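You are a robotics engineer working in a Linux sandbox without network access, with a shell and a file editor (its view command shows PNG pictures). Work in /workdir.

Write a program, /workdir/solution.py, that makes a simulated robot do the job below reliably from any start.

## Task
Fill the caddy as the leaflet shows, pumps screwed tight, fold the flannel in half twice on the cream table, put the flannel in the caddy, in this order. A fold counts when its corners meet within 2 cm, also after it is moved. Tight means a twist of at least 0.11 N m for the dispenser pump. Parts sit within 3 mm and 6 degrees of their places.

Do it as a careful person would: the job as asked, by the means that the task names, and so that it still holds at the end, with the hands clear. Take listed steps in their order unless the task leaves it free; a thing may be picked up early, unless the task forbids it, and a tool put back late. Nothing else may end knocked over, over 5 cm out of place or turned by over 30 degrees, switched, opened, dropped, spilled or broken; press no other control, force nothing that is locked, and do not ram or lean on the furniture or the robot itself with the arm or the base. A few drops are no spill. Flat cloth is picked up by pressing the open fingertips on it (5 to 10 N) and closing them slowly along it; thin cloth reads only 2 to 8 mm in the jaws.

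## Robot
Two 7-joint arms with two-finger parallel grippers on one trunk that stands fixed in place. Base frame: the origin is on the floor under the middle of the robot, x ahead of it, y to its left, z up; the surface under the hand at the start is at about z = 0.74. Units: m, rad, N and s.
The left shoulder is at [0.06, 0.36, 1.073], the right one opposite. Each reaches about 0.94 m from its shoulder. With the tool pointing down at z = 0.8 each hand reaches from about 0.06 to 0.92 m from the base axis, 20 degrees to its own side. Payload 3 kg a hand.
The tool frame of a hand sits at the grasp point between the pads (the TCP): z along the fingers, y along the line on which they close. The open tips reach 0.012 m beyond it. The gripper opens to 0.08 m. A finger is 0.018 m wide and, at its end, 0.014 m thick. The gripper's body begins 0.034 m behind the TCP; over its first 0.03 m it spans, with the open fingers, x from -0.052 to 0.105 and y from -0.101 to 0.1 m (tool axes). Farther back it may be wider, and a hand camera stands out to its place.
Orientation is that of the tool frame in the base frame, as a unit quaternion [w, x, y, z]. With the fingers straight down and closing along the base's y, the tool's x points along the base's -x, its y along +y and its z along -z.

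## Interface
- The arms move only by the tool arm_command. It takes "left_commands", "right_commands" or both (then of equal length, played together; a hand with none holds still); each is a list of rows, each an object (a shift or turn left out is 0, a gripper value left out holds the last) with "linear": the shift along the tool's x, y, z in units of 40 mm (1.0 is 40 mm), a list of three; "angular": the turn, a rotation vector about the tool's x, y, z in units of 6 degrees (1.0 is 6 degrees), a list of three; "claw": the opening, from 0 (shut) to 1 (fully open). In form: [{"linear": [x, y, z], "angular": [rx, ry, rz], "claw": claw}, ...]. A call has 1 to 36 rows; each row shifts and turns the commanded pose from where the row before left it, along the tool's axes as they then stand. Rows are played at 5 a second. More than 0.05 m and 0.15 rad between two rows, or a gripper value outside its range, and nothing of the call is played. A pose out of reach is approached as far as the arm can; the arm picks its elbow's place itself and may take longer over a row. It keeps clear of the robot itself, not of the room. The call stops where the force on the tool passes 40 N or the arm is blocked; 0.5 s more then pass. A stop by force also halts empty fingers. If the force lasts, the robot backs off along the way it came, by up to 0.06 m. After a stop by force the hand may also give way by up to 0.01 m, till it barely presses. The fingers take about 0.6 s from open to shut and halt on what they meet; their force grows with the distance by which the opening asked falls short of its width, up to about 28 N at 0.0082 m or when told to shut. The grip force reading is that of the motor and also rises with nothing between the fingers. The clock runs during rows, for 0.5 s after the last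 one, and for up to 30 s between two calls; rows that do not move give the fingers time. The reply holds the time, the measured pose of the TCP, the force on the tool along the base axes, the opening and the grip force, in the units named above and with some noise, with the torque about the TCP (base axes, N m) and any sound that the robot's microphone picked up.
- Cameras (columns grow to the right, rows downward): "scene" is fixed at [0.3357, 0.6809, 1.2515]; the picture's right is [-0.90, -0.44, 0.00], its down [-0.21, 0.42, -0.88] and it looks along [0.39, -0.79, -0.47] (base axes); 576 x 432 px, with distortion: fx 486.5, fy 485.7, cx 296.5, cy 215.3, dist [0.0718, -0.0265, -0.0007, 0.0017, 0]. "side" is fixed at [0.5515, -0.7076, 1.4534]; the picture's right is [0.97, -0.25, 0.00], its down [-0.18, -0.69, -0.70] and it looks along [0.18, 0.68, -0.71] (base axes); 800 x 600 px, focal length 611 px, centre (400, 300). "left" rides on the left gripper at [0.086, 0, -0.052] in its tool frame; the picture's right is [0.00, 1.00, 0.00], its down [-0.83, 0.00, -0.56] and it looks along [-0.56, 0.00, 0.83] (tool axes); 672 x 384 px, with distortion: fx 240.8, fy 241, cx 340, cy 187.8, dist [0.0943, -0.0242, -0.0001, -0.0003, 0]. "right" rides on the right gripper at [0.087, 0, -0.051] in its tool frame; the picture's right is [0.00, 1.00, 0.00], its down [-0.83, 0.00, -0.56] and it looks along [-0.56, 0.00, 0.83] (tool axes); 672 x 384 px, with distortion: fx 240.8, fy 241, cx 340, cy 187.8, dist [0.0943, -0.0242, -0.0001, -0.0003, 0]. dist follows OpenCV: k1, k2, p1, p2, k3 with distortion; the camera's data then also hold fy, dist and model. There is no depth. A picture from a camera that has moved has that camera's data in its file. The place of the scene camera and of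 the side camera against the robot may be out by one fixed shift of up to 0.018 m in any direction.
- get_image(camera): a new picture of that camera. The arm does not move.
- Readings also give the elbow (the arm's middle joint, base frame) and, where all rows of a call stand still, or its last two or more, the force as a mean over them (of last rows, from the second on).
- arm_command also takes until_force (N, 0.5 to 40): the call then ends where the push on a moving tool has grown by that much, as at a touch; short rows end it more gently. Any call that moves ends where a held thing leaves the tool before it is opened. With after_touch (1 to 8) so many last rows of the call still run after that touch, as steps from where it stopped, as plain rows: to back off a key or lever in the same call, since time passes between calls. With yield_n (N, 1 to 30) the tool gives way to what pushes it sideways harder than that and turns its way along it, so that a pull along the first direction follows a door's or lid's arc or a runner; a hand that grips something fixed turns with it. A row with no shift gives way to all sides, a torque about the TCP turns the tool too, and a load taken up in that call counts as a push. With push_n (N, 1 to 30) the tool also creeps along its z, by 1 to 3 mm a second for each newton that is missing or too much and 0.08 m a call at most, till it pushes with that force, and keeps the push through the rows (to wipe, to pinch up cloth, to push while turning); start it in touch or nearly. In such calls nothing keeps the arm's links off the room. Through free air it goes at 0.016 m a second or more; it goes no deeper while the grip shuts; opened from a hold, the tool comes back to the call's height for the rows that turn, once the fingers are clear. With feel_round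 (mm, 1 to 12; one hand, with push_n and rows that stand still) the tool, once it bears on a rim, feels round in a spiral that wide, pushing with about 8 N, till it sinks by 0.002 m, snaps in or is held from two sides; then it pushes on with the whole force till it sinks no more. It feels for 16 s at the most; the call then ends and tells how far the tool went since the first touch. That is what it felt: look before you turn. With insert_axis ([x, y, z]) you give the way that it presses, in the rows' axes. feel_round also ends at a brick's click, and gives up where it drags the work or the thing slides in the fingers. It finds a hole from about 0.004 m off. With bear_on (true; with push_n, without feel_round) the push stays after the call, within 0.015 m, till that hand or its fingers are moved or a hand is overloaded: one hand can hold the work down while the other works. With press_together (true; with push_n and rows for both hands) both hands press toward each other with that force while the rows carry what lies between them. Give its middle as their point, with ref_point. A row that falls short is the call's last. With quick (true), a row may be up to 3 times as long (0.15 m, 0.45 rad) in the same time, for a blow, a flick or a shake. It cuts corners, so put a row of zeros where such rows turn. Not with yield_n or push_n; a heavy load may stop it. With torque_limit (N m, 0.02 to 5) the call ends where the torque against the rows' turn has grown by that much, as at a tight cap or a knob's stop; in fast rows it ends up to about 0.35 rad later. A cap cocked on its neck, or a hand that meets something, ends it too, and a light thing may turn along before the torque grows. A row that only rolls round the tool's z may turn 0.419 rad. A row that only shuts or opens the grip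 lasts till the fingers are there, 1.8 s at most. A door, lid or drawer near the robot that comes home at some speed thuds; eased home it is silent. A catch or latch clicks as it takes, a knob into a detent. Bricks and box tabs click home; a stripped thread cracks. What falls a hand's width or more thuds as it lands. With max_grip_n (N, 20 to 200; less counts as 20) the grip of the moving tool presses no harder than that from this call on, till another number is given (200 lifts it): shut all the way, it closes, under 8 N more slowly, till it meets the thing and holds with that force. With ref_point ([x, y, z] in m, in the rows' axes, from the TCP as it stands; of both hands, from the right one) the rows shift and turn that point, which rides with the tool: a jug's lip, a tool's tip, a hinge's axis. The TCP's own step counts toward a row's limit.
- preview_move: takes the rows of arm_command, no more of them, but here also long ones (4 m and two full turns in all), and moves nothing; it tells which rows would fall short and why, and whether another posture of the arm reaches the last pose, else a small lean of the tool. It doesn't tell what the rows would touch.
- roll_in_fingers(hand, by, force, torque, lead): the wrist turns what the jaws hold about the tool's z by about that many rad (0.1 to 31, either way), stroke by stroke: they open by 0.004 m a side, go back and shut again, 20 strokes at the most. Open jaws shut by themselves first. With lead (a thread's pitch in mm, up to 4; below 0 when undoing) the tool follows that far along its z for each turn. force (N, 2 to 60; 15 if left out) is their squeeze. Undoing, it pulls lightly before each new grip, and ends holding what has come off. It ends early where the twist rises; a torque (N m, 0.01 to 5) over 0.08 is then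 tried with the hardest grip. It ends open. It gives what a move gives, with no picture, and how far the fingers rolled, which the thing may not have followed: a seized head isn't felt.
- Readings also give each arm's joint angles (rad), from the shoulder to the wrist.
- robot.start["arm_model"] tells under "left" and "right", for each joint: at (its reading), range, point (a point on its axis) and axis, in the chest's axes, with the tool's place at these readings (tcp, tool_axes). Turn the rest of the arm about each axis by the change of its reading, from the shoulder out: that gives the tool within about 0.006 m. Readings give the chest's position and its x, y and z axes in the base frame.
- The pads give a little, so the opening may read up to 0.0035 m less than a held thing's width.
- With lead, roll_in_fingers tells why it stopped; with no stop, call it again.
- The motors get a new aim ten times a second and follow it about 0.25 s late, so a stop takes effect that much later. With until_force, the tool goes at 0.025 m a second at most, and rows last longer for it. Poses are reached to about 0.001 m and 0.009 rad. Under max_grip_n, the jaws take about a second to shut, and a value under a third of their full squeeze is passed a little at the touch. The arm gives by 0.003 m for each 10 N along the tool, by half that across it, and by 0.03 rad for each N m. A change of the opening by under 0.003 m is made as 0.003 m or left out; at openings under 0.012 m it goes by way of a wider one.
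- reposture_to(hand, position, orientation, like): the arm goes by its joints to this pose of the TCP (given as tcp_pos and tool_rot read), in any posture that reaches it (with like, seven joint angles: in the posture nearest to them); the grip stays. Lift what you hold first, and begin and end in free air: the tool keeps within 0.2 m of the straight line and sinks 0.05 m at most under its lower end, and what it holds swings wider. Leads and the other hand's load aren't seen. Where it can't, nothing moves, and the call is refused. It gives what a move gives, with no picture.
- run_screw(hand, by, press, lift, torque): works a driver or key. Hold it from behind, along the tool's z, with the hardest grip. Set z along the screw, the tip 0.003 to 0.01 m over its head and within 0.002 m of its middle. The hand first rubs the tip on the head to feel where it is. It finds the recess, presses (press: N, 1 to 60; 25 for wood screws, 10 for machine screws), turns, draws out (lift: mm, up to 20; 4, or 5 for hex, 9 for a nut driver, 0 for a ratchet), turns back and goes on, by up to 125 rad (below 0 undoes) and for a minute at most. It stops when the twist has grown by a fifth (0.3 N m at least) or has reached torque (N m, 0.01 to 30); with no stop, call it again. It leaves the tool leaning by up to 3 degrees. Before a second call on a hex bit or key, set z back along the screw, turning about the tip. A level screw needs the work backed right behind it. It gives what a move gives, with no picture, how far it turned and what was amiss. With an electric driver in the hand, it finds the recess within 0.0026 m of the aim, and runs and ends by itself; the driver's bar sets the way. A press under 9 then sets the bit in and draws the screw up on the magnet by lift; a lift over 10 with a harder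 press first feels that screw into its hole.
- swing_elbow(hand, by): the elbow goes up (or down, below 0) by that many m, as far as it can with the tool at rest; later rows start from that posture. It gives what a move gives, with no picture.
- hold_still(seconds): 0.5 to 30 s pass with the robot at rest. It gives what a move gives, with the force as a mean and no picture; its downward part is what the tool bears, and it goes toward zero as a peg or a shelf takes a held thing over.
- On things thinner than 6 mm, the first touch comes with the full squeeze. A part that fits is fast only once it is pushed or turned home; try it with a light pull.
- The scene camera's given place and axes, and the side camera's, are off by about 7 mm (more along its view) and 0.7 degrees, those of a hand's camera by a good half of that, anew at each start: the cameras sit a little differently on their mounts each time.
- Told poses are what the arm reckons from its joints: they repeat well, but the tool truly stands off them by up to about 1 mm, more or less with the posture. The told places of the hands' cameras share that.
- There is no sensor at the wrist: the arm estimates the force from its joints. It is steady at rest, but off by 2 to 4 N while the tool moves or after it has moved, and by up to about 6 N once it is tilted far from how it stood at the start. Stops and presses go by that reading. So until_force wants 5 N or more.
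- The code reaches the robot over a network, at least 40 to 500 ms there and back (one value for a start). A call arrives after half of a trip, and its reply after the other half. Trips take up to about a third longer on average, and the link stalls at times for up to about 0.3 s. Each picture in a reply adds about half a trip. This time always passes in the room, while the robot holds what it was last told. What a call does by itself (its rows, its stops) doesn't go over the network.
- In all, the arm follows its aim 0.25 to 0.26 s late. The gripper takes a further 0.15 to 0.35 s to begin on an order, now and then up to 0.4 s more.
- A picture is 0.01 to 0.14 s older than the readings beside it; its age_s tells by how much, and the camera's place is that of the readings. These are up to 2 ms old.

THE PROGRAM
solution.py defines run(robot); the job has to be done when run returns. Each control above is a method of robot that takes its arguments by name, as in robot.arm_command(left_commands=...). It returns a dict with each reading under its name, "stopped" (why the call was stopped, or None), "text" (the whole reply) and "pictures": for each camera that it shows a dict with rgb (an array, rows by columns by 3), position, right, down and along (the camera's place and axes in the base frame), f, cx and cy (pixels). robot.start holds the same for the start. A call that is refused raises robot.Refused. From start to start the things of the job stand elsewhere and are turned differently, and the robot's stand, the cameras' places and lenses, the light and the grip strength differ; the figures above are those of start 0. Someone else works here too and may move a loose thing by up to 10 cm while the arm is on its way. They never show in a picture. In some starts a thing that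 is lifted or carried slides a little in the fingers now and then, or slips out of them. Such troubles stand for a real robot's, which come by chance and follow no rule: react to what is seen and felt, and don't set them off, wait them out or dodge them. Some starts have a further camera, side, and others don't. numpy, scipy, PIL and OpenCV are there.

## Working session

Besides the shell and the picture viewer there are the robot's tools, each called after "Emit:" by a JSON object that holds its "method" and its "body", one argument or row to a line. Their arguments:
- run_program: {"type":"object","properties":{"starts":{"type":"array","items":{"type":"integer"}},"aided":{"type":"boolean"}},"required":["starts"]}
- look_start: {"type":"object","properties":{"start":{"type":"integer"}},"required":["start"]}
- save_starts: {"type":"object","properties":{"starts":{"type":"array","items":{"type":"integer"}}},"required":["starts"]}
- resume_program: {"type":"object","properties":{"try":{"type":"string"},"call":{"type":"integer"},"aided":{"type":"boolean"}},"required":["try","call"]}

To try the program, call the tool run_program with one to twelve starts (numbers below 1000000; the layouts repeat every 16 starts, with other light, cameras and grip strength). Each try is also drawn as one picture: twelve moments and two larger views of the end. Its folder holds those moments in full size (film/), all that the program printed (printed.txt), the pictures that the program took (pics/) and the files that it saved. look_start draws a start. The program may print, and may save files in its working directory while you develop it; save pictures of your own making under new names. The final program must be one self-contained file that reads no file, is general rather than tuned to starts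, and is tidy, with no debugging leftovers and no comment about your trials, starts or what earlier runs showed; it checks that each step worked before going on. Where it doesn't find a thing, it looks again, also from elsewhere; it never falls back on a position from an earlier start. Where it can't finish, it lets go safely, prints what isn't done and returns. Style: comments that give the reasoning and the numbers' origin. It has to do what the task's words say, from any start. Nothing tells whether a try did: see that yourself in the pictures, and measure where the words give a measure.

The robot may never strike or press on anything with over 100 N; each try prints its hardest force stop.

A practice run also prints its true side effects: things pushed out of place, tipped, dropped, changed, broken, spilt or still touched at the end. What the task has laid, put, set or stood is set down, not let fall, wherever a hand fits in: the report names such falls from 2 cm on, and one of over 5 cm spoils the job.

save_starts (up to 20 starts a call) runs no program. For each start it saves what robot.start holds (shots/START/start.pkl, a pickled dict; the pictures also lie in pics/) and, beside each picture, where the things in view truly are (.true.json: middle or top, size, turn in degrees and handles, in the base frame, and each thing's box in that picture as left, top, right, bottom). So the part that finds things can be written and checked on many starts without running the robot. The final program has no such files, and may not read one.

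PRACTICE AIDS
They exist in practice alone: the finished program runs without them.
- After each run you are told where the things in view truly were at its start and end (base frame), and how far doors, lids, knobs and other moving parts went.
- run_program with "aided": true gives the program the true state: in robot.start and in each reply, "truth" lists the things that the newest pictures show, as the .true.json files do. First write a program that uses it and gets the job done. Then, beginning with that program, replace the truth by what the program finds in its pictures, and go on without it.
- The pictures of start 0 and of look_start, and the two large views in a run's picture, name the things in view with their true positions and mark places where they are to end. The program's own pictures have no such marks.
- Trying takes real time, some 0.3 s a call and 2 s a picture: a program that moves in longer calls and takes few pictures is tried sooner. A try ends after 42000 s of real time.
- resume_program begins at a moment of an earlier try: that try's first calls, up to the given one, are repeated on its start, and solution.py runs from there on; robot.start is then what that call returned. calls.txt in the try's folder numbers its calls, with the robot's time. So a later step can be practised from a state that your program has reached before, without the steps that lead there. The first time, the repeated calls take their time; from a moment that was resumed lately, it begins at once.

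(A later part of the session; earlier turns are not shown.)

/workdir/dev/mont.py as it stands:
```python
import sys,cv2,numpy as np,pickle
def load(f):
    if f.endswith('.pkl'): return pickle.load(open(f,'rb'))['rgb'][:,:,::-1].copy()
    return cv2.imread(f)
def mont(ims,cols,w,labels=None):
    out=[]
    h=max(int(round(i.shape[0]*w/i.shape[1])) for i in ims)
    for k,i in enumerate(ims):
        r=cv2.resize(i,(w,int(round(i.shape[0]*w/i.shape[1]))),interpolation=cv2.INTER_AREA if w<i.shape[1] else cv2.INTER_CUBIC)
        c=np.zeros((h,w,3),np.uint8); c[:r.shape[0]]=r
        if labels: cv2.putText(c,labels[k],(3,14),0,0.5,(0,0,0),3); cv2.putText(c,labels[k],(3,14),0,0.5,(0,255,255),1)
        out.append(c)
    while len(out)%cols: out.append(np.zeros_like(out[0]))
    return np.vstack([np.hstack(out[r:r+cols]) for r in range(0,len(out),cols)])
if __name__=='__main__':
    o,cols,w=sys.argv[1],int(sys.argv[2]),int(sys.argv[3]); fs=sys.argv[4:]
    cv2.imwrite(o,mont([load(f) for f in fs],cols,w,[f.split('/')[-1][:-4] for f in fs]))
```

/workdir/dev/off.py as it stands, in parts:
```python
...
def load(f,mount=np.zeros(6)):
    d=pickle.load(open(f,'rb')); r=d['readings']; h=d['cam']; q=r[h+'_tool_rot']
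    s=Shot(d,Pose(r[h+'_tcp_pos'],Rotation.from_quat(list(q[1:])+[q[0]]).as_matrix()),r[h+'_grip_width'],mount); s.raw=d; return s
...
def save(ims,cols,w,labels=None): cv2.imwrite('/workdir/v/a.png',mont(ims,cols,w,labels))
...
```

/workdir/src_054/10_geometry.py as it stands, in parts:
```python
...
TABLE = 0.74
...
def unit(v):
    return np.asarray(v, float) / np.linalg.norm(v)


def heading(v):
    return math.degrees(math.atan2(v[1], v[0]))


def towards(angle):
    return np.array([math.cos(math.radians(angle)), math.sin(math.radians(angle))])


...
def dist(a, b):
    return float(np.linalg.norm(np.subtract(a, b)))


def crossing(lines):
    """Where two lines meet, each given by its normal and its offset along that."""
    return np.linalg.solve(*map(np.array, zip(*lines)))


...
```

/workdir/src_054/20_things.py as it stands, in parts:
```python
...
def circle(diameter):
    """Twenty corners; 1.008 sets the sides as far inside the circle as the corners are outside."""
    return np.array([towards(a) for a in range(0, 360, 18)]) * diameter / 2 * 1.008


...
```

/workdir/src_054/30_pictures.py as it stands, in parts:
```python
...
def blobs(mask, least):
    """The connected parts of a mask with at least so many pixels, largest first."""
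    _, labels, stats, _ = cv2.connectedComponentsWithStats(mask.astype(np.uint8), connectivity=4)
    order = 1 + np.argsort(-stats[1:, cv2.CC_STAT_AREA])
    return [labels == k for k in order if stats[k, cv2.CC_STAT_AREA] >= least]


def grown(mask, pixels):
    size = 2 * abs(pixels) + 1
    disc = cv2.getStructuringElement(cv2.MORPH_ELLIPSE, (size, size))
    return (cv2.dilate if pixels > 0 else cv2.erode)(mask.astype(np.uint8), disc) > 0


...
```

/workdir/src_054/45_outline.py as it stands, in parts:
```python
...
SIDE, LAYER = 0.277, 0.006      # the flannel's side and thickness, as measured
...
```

```bash
cd /workdir; cat > /tmp/pe.py <<'E'
from off import *
D=pickle.load(open('/tmp/prof.pkl','rb'))
cell=0.0005
across, heights = np.meshgrid(np.arange(-0.04, 0.025, cell), np.arange(-0.005, 0.045, cell))
def prof(p):
    logs = np.log((p['rgb'] + 4) / p['cream'])
    red, blue = logs[..., 0] - logs[..., 1], logs[..., 2] - logs[..., 1]
    edges = grown(grown((red > 0.12) & (-0.7 * red < blue) & (blue < 1.2 * red), -2), 2)
    layers = [blob for blob in blobs(edges, 200) if blob[:, 0].any()]
    ends = np.where(np.any(layers, axis=0), across, across.min()).max(1)
    foot = np.argmax(ends > np.median(ends[np.abs(heights[:, 0] - LAYER / 2) < 0.002]) - 0.004)
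    return ends,(np.arange(len(ends)) - foot) * cell
def top(ends,above,reach):
    curled, drooping = ends[above > 3.5 * LAYER].max(), ends[above > 2.7 * LAYER].max()
    return reach+[curled if curled > min(reach) - 0.025 else drooping]
def old(p):
    ends,above=prof(p)
    return top(ends,above,[np.median(ends[np.abs(above - (k + 0.5) * LAYER) < 0.0016]) for k in range(3)])
def plateau(p,n=5,tol=0.0016,bias=0.001):
    ends,above=prof(p)
    runs=np.lib.stride_tricks.sliding_window_view(ends,n); mid=above[n//2:-(n//2)]
    ok=(np.ptp(runs,axis=1)<tol)&(runs.min(1)>across.min())
    return top(ends,above,[np.median(runs[np.argmin(np.where(ok,np.abs(mid-(k+0.5)*LAYER+bias),1+np.abs(mid-(k+0.5)*LAYER)))]) for k in range(3)])
def upper(p,q=75,w=0.0026):
    ends,above=prof(p)
    return top(ends,above,[np.percentile(ends[np.abs(above - (k + 0.5) * LAYER) < w],q) for k in range(3)])
def corners(P,f):
    planes=[]
    for p in P:
        normals = [towards(heading(p['corner'] + p['right'] * end - p['eye']) - 90) for end in f(p)]
        planes.append([(n,n@p['eye']) for n in normals])
    return np.array([crossing(l) for l in zip(*planes)])
G=lambda c:1000*max(dist(a[:2],b[:2]) for a in c for b in c)
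M={'old':old,'pl5':plateau,'pl5b0':lambda p:plateau(p,bias=0),'pl7':lambda p:plateau(p,7,0.0021),'pl5t':lambda p:plateau(p,5,0.0026),'up':upper}
if __name__=='__main__':
    E={k:[] for k in M}; EC={k:[] for k in M}
    for name,t,P in D:
        cs={k:corners(P,f) for k,f in M.items()}; g={k:G(c) for k,c in cs.items()}
        if t is not None:
            for k in M: E[k].append(g[k]-G(t)); EC[k].append(1000*((cs[k]-cs[k].mean(0))-(t[:,:2]-t[:,:2].mean(0))))
        if t is None or max(abs(v-G(t)) for v in g.values())>4: print(name,'true',t is not None and round(G(t)),{k:round(v) for k,v in g.items()})
    for k in M: e=np.array(E[k]); print(k,len(e),'mean %.1f sd %.1f min %.1f max %.1f'%(e.mean(),e.std(),e.min(),e.max()),'corner rms',np.sqrt((np.array(EC[k])**2).mean((0,1))))
E
timeout 300 ./py /tmp/pe.py
```

```text
047.290n74 true 27 {'old': 50, 'pl5': 50, 'pl5b0': 50, 'pl7': 50, 'pl5t': 50, 'up': 50}
047.290n96 true 18 {'old': 26, 'pl5': 31, 'pl5b0': 32, 'pl7': 12, 'pl5t': 30, 'up': 18}
047.299n54 true 11 {'old': 16, 'pl5': 11, 'pl5b0': 18, 'pl7': 10, 'pl5t': 11, 'up': 11}
047.299n74 true 24 {'old': 45, 'pl5': 45, 'pl5b0': 45, 'pl7': 45, 'pl5t': 45, 'up': 45}
048.306n76 true 5 {'old': 11, 'pl5': 10, 'pl5b0': 11, 'pl7': 11, 'pl5t': 10, 'up': 11}
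048.307n93 true 6 {'old': 7, 'pl5': 8, 'pl5b0': 7, 'pl7': 15, 'pl5t': 16, 'up': 7}
048.311n51 true 9 {'old': 14, 'pl5': 6, 'pl5b0': 7, 'pl7': 7, 'pl5t': 5, 'up': 10}
049.452n24 true 16 {'old': 17, 'pl5': 11, 'pl5b0': 11, 'pl7': 6, 'pl5t': 11, 'up': 6}
049.500n24 true 15 {'old': 32, 'pl5': 32, 'pl5b0': 32, 'pl7': 32, 'pl5t': 32, 'up': 29}
050.516n25 true 17 {'old': 30, 'pl5': 20, 'pl5b0': 34, 'pl7': 25, 'pl5t': 28, 'up': 29}
050.532n25 true 18 {'old': 15, 'pl5': 18, 'pl5b0': 17, 'pl7': 24, 'pl5t': 18, 'up': 16}
050.564n25 true 19 {'old': 22, 'pl5': 18, 'pl5b0': 17, 'pl7': 18, 'pl5t': 18, 'up': 30}
050.596n25 true 15 {'old': 15, 'pl5': 16, 'pl5b0': 22, 'pl7': 22, 'pl5t': 15, 'up': 15}
050.644n25 true 23 {'old': 17, 'pl5': 21, 'pl5b0': 21, 'pl7': 22, 'pl5t': 21, 'up': 31}
050.660n25 true 22 {'old': 20, 'pl5': 29, 'pl5b0': 25, 'pl7': 29, 'pl5t': 29, 'up': 27}
051.724n25 true 16 {'old': 17, 'pl5': 16, 'pl5b0': 16, 'pl7': 16, 'pl5t': 39, 'up': 16}
051.740n24 true 21 {'old': 29, 'pl5': 47, 'pl5b0': 33, 'pl7': 48, 'pl5t': 41, 'up': 26}
051.756n24 true 18 {'old': 22, 'pl5': 27, 'pl5b0': 26, 'pl7': 24, 'pl5t': 17, 'up': 23}
051.772n24 true 16 {'old': 15, 'pl5': 23, 'pl5b0': 15, 'pl7': 15, 'pl5t': 23, 'up': 15}
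051.804n24 true 17 {'old': 32, 'pl5': 33, 'pl5b0': 32, 'pl7': 14, 'pl5t': 33, 'up': 18}
051.820n24 true 17 {'old': 35, 'pl5': 34, 'pl5b0': 34, 'pl7': 46, 'pl5t': 34, 'up': 44}
051.836n24 true 21 {'old': 22, 'pl5': 26, 'pl5b0': 27, 'pl7': 27, 'pl5t': 22, 'up': 22}
051.852n24 true 21 {'old': 16, 'pl5': 18, 'pl5b0': 16, 'pl7': 17, 'pl5t': 18, 'up': 16}
053_start1012_301 true False {'old': 13, 'pl5': 13, 'pl5b0': 13, 'pl7': 13, 'pl5t': 13, 'up': 10}
053_start1013_221 true False {'old': 6, 'pl5': 7, 'pl5b0': 6, 'pl7': 6, 'pl5t': 7, 'up': 6}
053_start1015_237 true False {'old': 13, 'pl5': 9, 'pl5b0': 9, 'pl7': 9, 'pl5t': 9, 'up': 9}
053_start1016_244 true False {'old': 7, 'pl5': 7, 'pl5b0': 7, 'pl7': 7, 'pl5t': 7, 'up': 7}
053_start1017_247 true False {'old': 4, 'pl5': 4, 'pl5b0': 4, 'pl7': 4, 'pl5t': 4, 'up': 4}
053_start1018_218 true False {'old': 11, 'pl5': 11, 'pl5b0': 11, 'pl7': 11, 'pl5t': 11, 'up': 11}
053_start1019_244 true False {'old': 26, 'pl5': 38, 'pl5b0': 38, 'pl7': 38, 'pl5t': 25, 'up': 22}
053_start1019_352 true False {'old': 10, 'pl5': 10, 'pl5b0': 10, 'pl7': 10, 'pl5t': 10, 'up': 10}
053_start1024_252 true False {'old': 13, 'pl5': 13, 'pl5b0': 13, 'pl7': 13, 'pl5t': 13, 'up': 13}
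053_start1025_228 true False {'old': 9, 'pl5': 9, 'pl5b0': 9, 'pl7': 9, 'pl5t': 9, 'up': 9}
053_start1026_228 true False {'old': 16, 'pl5': 15, 'pl5b0': 16, 'pl7': 15, 'pl5t': 15, 'up': 16}
053_start1027_241 true False {'old': 8, 'pl5': 8, 'pl5b0': 8, 'pl7': 8, 'pl5t': 8, 'up': 8}
054_start1014_254 true False {'old': 18, 'pl5': 16, 'pl5b0': 16, 'pl7': 16, 'pl5t': 16, 'up': 17}
054_start1028_244 true False {'old': 10, 'pl5': 10, 'pl5b0': 10, 'pl7': 10, 'pl5t': 10, 'up': 10}
054_start1029_216 true False {'old': 5, 'pl5': 5, 'pl5b0': 5, 'pl7': 5, 'pl5t': 5, 'up': 5}
054_start1030_266 true False {'old': 12, 'pl5': 11, 'pl5b0': 11, 'pl7': 11, 'pl5t': 11, 'up': 10}
054_start1031_427 true False {'old': 15, 'pl5': 15, 'pl5b0': 15, 'pl7': 15, 'pl5t': 15, 'up': 15}
054_start1032_244 true False {'old': 18, 'pl5': 18, 'pl5b0': 18, 'pl7': 18, 'pl5t': 18, 'up': 18}
054_start1032_359 true False {'old': 18, 'pl5': 16, 'pl5b0': 10, 'pl7': 9, 'pl5t': 16, 'up': 10}
054_start1032_429 true False {'old': 59, 'pl5': 45, 'pl5b0': 47, 'pl7': 47, 'pl5t': 45, 'up': 59}
054_start1032_590 true False {'old': 12, 'pl5': 12, 'pl5b0': 12, 'pl7': 12, 'pl5t': 12, 'up': 12}
054_start1033_291 true False {'old': 41, 'pl5': 13, 'pl5b0': 13, 'pl7': 13, 'pl5t': 14, 'up': 19}
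054_start1033_465 true False {'old': 10942, 'pl5': 1277, 'pl5b0': 1180, 'pl7': 1180, 'pl5t': 1225, 'up': 5207}
054_start1033_536 true False {'old': 18, 'pl5': 23, 'pl5b0': 23, 'pl7': 23, 'pl5t': 23, 'up': 21}
054_start1033_618 true False {'old': 26, 'pl5': 26, 'pl5b0': 26, 'pl7': 40, 'pl5t': 26, 'up': 27}
054_start1035_244 true False {'old': 9, 'pl5': 10, 'pl5b0': 10, 'pl7': 10, 'pl5t': 10, 'up': 10}
054_start1036_239 true False {'old': 17, 'pl5': 17, 'pl5b0': 17, 'pl7': 17, 'pl5t': 17, 'up': 17}
054_start1037_240 true False {'old': 11, 'pl5': 12, 'pl5b0': 11, 'pl7': 12, 'pl5t': 12, 'up': 13}
054_start580_404 true False {'old': 26, 'pl5': 28, 'pl5b0': 28, 'pl7': 28, 'pl5t': 28, 'up': 21}
old 69 mean 2.2 sd 5.4 min -5.7 max 23.0 corner rms [3.63 3.31]
pl5 69 mean 2.5 sd 6.1 min -4.4 max 25.9 corner rms [3.72 3.39]
pl5b0 69 mean 2.4 sd 5.8 min -4.8 max 23.0 corner rms [3.59 3.6 ]
pl7 69 mean 2.1 sd 6.7 min -9.5 max 28.9 corner rms [3.51 3.28]
pl5t 69 mean 2.7 sd 6.4 min -5.2 max 23.0 corner rms [3.93 3.24]
up 69 mean 1.8 sd 5.7 min -9.6 max 26.3 corner rms [3.6  3.67]
```

```bash
cd /workdir; cat > /tmp/pf.py <<'E'
import sys; sys.path.append('/tmp')
from pe import *
def shifted(p,dz):
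    ends,above=prof(p)
    return top(ends,above,[np.median(ends[np.abs(above - (k + 0.5) * LAYER*dz) < 0.0016]) for k in range(3)])
def steep(p,tol=0.005,w=0.0045):
    ends,above=prof(p); r=[]
    for k in range(3):
        band=ends[np.abs(above - (k + 0.5) * LAYER) < 0.0016]
        r.append(np.median(band) if np.ptp(band)<tol else np.median(ends[np.abs(above - (k + 0.5) * LAYER) < w]))
    return top(ends,above,r)
def steepmax(p,tol=0.005):
    ends,above=prof(p); r=[]
    for k in range(3):
        band=ends[np.abs(above - (k + 0.5) * LAYER) < 0.0016]
        r.append(np.median(band) if np.ptp(band)<tol else band.max())
    return top(ends,above,r)
def closed(p,n=9):
    from scipy import ndimage
    ends,above=prof(p); e=ndimage.grey_closing(ends,n)
    return top(ends,above,[np.median(e[np.abs(above - (k + 0.5) * LAYER) < 0.0016]) for k in range(3)])
def mx(p): return list(np.maximum(old(p),plateau(p)))
F={'old':lambda P:G(corners(P,old)),'min':lambda P:min(G(corners(P,f)) for f in (old,plateau)),'mx':lambda P:G(corners(P,mx)),
 'steepmax':lambda P:G(corners(P,steepmax)),'cl7':lambda P:G(corners(P,lambda p:closed(p,7))),'cl9':lambda P:G(corners(P,closed)),'cl11':lambda P:G(corners(P,lambda p:closed(p,11))),'cl13':lambda P:G(corners(P,lambda p:closed(p,13))),
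 'minsh':lambda P:min(G(corners(P,lambda p:shifted(p,s))) for s in (0.8,1,1.2)),
 'minsh2':lambda P:min(G(corners(P,lambda p:shifted(p,s))) for s in (0.85,1,1.15)),
 'medsh':lambda P:np.median([G(corners(P,lambda p:shifted(p,s))) for s in (0.8,0.9,1,1.1,1.2)])}
R={k:np.array([f(P) for _,t,P in D]) for k,f in F.items()}; T=np.array([G(t) if t is not None else np.nan for _,t,P in D]); m=~np.isnan(T)
ix=[i for i,d in enumerate(D) if any(s in d[0] for s in('1033_291','1019_244','1032_244','1032_429','1033_536'))]
print('true>20:',(T[m]>20).sum(),'of',m.sum(),[D[i][0] for i in ix])
for k,r in R.items():
    e=(r-T)[m]; print('%8s mean %.1f sd %.1f min %.1f max %.1f'%(k,e.mean(),e.std(),e.min(),e.max()),'false',((r>19.5)&(T<=20))[m].sum(),'missed',((r<=19.5)&(T>20))[m].sum(),r[ix].round())
E
timeout 400 ./py /tmp/pf.py
```

```text
true>20: 12 of 69 ['053_start1019_244', '054_start1032_244', '054_start1032_429', '054_start1033_291', '054_start1033_536']
     old mean 2.2 sd 5.4 min -5.7 max 23.0 false 9 missed 2 [26. 18. 59. 41. 18.]
     min mean 1.5 sd 5.3 min -5.7 max 23.0 false 8 missed 2 [26. 18. 45. 13. 18.]
      mx mean 2.0 sd 5.5 min -5.2 max 23.0 false 9 missed 1 [38. 18. 45. 14. 23.]
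steepmax mean 2.3 sd 6.3 min -9.3 max 28.9 false 8 missed 1 [20. 18. 60. 21. 22.]
     cl7 mean 1.6 sd 5.4 min -9.4 max 23.0 false 8 missed 3 [23. 18. 48. 15. 19.]
     cl9 mean 1.3 sd 5.4 min -11.3 max 23.0 false 7 missed 3 [25. 18. 47. 19. 20.]
    cl11 mean 1.1 sd 5.5 min -11.3 max 23.0 false 7 missed 3 [20. 18. 47. 15. 20.]
    cl13 mean 0.9 sd 5.1 min -11.3 max 21.2 false 7 missed 3 [20. 18. 50. 13. 20.]
   minsh mean 0.4 sd 5.8 min -12.7 max 23.0 false 6 missed 5 [20. 10. 45. 24. 18.]
  minsh2 mean 0.6 sd 6.1 min -15.7 max 23.0 false 6 missed 3 [20. 12. 46. 19. 16.]
   medsh mean 3.0 sd 5.6 min -4.0 max 23.0 false 10 missed 1 [23. 18. 59. 27. 18.]
```

```bash
cd /workdir; cat > /tmp/pg.py <<'E'
import sys; sys.path.append('/tmp')
from pe import *
ims=[];lab=[]
for name,t,P in D:
    if (t is not None and G(corners(P,old))-G(t)>7) or '1033_291' in name or '1019_244' in name:
        for p in P:
            ends,above=prof(p); r=old(p); z0=heights[np.argmin(np.abs(above)),0]
            v=cv2.resize(np.clip(p['rgb'][:,:,::-1],0,255).astype(np.uint8),None,fx=3,fy=3)
            for i,e in enumerate(ends): cv2.circle(v,(int((e+0.04)/cell*3),i*3+1),1,(0,255,255),-1)
            for k,e in enumerate(r): cv2.circle(v,(int((e+0.04)/cell*3),int((z0+(k+.5)*LAYER+0.005)/cell*3)),4,(0,0,255),-1)
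            if t is not None:
                sight=unit(p['corner']-p['eye'])
                for q in t:
                    s=dist(p['corner'],p['eye'])/((q[:2]-p['eye'])@sight); a=((q[:2]-p['eye'])@p['right'])*s; z=0.7586+(q[2]-0.7586)*s-TABLE
                    cv2.circle(v,(int((a+0.04)/cell*3),int((z+0.005)/cell*3)),4,(255,255,0),-1)
            ims.append(v[::-1].copy()); lab.append(name[-11:]+(' %.0f'%G(t) if t is not None else '')+' %.0f'%G(corners(P,old)))
save(ims,4,390,lab); print(len(ims))
E
timeout 400 ./py /tmp/pg.py
```

```text
20
```

View /workdir/v/a.png

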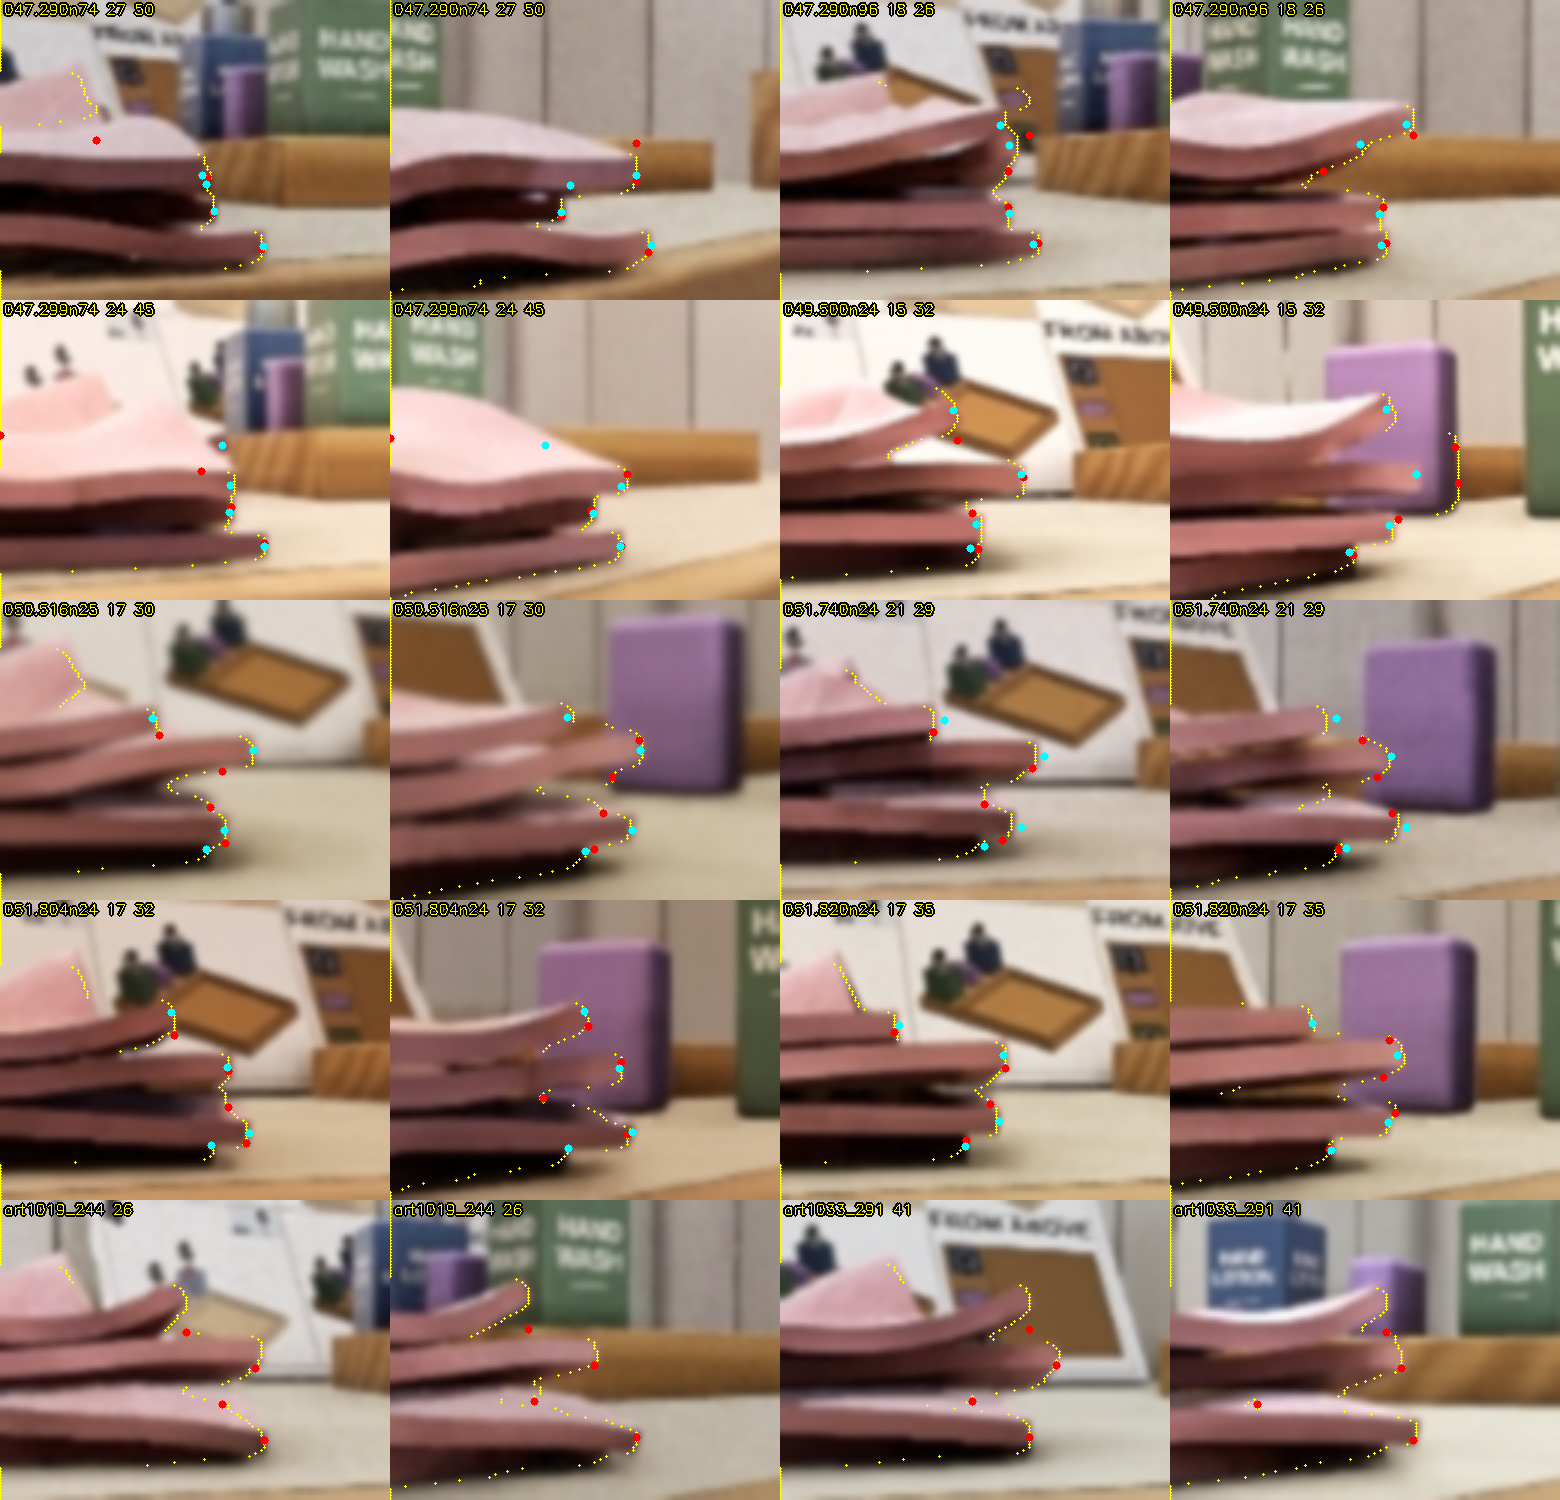

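```bash
cd /workdir; cat > /tmp/ph.py <<'E'
import sys; sys.path.append('/tmp')
from pe import *
PR={id(p):prof(p) for _,_,P in D for p in P}
def faces(p,n=5,tol=0.0011,h2=0.009,h3=0.015,up=0.0045,pen=3):
    ends,above=PR[id(p)]
    runs=np.lib.stride_tricks.sliding_window_view(ends,n); mid=above[n//2:-(n//2)]
    flat=np.ptp(runs,axis=1)<tol
    def pick(h,way):
        off=(mid-h)*way
        return np.argmin(np.where(off<0,-pen*off,off)+0.007*~flat)
    ks=[pick(LAYER/2,1),pick(h2,-1),pick(h3,1)]
    reach=[np.median(runs[k]) for k in ks]
    curled, drooping = ends[above > mid[ks[2]]+up].max(), ends[above > 2.7 * LAYER].max()
    return reach+[curled if curled > min(reach) - 0.025 else drooping]
T=np.array([G(t) if t is not None else np.nan for _,t,P in D]); m=~np.isnan(T)
ix=[i for i,d in enumerate(D) if any(s in d[0] for s in('1033_291','1019_244','1032_244','1032_429','1033_536'))]
def ev(k,f):
    C=[corners(P,f) for _,t,P in D]; r=np.array([G(c) for c in C]); e=(r-T)[m]
    ce=np.array([1000*((c-c.mean(0))-(t[:,:2]-t[:,:2].mean(0))) for c,(_,t,_) in zip(C,D) if t is not None])
    print('%28s mean %.1f sd %.1f min %.1f max %.1f mae %.2f cmae %.2f'%(k,e.mean(),e.std(),e.min(),e.max(),np.abs(e).mean(),np.abs(ce).mean()),'false',((r>19.5)&(T<=20))[m].sum(),'missed',((r<=19.5)&(T>20))[m].sum(),r[ix].round()); return r
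ev('old',old)
for n in (5,7):
  for tol in (0.0011,0.0016):
    for h2 in (0.008,0.009):
      for h3 in (0.015,0.016):
        for up in (0.0045,0.006):
          ev(str((n,tol,h2,h3,up)),lambda p:faces(p,n,tol,h2,h3,up))
E
timeout 400 ./py /tmp/ph.py
```

```text
                         old mean 2.2 sd 5.4 min -5.7 max 23.0 mae 3.05 cmae 1.72 false 9 missed 2 [26. 18. 59. 41. 18.]
(5, 0.0011, 0.008, 0.015, 0.0045) mean 3.1 sd 7.7 min -6.3 max 39.5 mae 4.19 cmae 2.17 false 11 missed 1 [20. 18. 18. 14. 59.]
(5, 0.0011, 0.008, 0.015, 0.006) mean 2.8 sd 7.5 min -6.3 max 39.5 mae 3.99 cmae 2.10 false 9 missed 1 [20. 18. 17. 14. 20.]
(5, 0.0011, 0.008, 0.016, 0.0045) mean 3.8 sd 7.4 min -6.3 max 29.2 mae 4.78 cmae 2.74 false 14 missed 1 [20. 18. 18. 15. 59.]
(5, 0.0011, 0.008, 0.016, 0.006) mean 4.2 sd 8.4 min -6.3 max 32.8 mae 5.24 cmae 2.82 false 14 missed 1 [20. 18. 18. 15. 20.]
(5, 0.0011, 0.009, 0.015, 0.0045) mean 3.1 sd 8.0 min -6.3 max 39.5 mae 4.15 cmae 2.06 false 10 missed 1 [38. 18. 18. 14. 59.]
(5, 0.0011, 0.009, 0.015, 0.006) mean 2.8 sd 7.8 min -6.3 max 39.5 mae 3.95 cmae 2.00 false 8 missed 1 [38. 18. 17. 14. 20.]
(5, 0.0011, 0.009, 0.016, 0.0045) mean 3.8 sd 7.4 min -6.3 max 23.0 mae 4.70 cmae 2.64 false 13 missed 1 [38. 18. 18. 15. 59.]
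(5, 0.0011, 0.009, 0.016, 0.006) mean 4.2 sd 8.3 min -6.3 max 32.8 mae 5.16 cmae 2.73 false 13 missed 1 [38. 18. 18. 15. 20.]
(5, 0.0016, 0.008, 0.015, 0.0045) mean 3.1 sd 7.8 min -6.4 max 39.5 mae 4.11 cmae 2.07 false 9 missed 1 [41. 18. 18. 14. 56.]
(5, 0.0016, 0.008, 0.015, 0.006) mean 2.9 sd 7.6 min -6.4 max 39.5 mae 3.97 cmae 1.99 false 9 missed 1 [20. 18. 17. 14. 20.]
(5, 0.0016, 0.008, 0.016, 0.0045) mean 3.8 sd 7.0 min -6.4 max 22.7 mae 4.70 cmae 2.74 false 15 missed 1 [20. 18. 67. 15. 56.]
(5, 0.0016, 0.008, 0.016, 0.006) mean 4.3 sd 8.2 min -6.4 max 32.8 mae 5.22 cmae 2.85 false 16 missed 1 [20. 18. 18. 15. 20.]
(5, 0.0016, 0.009, 0.015, 0.0045) mean 3.3 sd 8.0 min -6.4 max 39.5 mae 4.29 cmae 2.07 false 9 missed 1 [40. 18. 18. 14. 56.]
(5, 0.0016, 0.009, 0.015, 0.006) mean 3.2 sd 7.9 min -6.4 max 39.5 mae 4.21 cmae 1.99 false 9 missed 1 [38. 18. 17. 14. 20.]
(5, 0.0016, 0.009, 0.016, 0.0045) mean 4.0 sd 7.3 min -6.4 max 23.0 mae 4.88 cmae 2.73 false 15 missed 1 [38. 18. 67. 15. 56.]
(5, 0.0016, 0.009, 0.016, 0.006) mean 4.5 sd 8.4 min -6.4 max 32.8 mae 5.45 cmae 2.85 false 16 missed 1 [38. 18. 18. 15. 20.]
(7, 0.0011, 0.008, 0.015, 0.0045) mean 3.9 sd 9.8 min -16.9 max 39.5 mae 5.54 cmae 2.58 false 12 missed 3 [20. 18. 19. 14. 20.]
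(7, 0.0011, 0.008, 0.015, 0.006) mean 3.5 sd 9.4 min -18.6 max 39.5 mae 5.15 cmae 2.44 false 10 missed 3 [20. 18. 19. 14. 20.]
(7, 0.0011, 0.008, 0.016, 0.0045) mean 5.7 sd 10.3 min -13.1 max 32.5 mae 7.29 cmae 3.42 false 19 missed 3 [20. 18. 19. 14. 20.]
(7, 0.0011, 0.008, 0.016, 0.006) mean 5.4 sd 10.2 min -15.6 max 32.5 mae 7.02 cmae 3.31 false 18 missed 3 [20. 18. 19. 14. 20.]
(7, 0.0011, 0.009, 0.015, 0.0045) mean 4.4 sd 9.7 min -6.3 max 39.5 mae 5.48 cmae 2.52 false 11 missed 2 [39. 18. 19. 14. 20.]
(7, 0.0011, 0.009, 0.015, 0.006) mean 4.0 sd 9.3 min -6.3 max 39.5 mae 5.07 cmae 2.38 false 9 missed 2 [39. 18. 19. 14. 20.]
(7, 0.0011, 0.009, 0.016, 0.0045) mean 6.2 sd 10.4 min -8.8 max 32.5 mae 7.36 cmae 3.34 false 18 missed 2 [39. 18. 19. 14. 20.]
(7, 0.0011, 0.009, 0.016, 0.006) mean 5.9 sd 10.2 min -8.8 max 32.5 mae 7.06 cmae 3.24 false 17 missed 2 [39. 18. 19. 14. 20.]
(7, 0.0016, 0.008, 0.015, 0.0045) mean 2.8 sd 7.5 min -6.3 max 39.5 mae 3.87 cmae 2.20 false 11 missed 2 [20. 18. 19. 14. 59.]
(7, 0.0016, 0.008, 0.015, 0.006) mean 2.7 sd 7.5 min -6.3 max 39.5 mae 3.89 cmae 2.15 false 9 missed 3 [20. 18. 19. 14. 20.]
(7, 0.0016, 0.008, 0.016, 0.0045) mean 4.8 sd 9.3 min -8.3 max 32.8 mae 5.95 cmae 3.07 false 15 missed 2 [20. 18. 19. 14. 59.]
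(7, 0.0016, 0.008, 0.016, 0.006) mean 4.8 sd 9.4 min -8.3 max 32.8 mae 6.01 cmae 3.06 false 15 missed 3 [20. 18. 19. 14. 20.]
(7, 0.0016, 0.009, 0.015, 0.0045) mean 2.9 sd 7.8 min -6.1 max 39.5 mae 3.89 cmae 2.06 false 10 missed 2 [39. 18. 19. 14. 59.]
(7, 0.0016, 0.009, 0.015, 0.006) mean 2.8 sd 7.8 min -6.1 max 39.5 mae 3.91 cmae 2.01 false 8 missed 3 [39. 18. 19. 14. 20.]
(7, 0.0016, 0.009, 0.016, 0.0045) mean 4.9 sd 9.5 min -8.3 max 32.8 mae 5.97 cmae 2.92 false 14 missed 2 [39. 18. 19. 14. 59.]
(7, 0.0016, 0.009, 0.016, 0.006) mean 4.8 sd 9.6 min -8.3 max 32.8 mae 6.04 cmae 2.92 false 14 missed 3 [39. 18. 19. 14. 20.]
```

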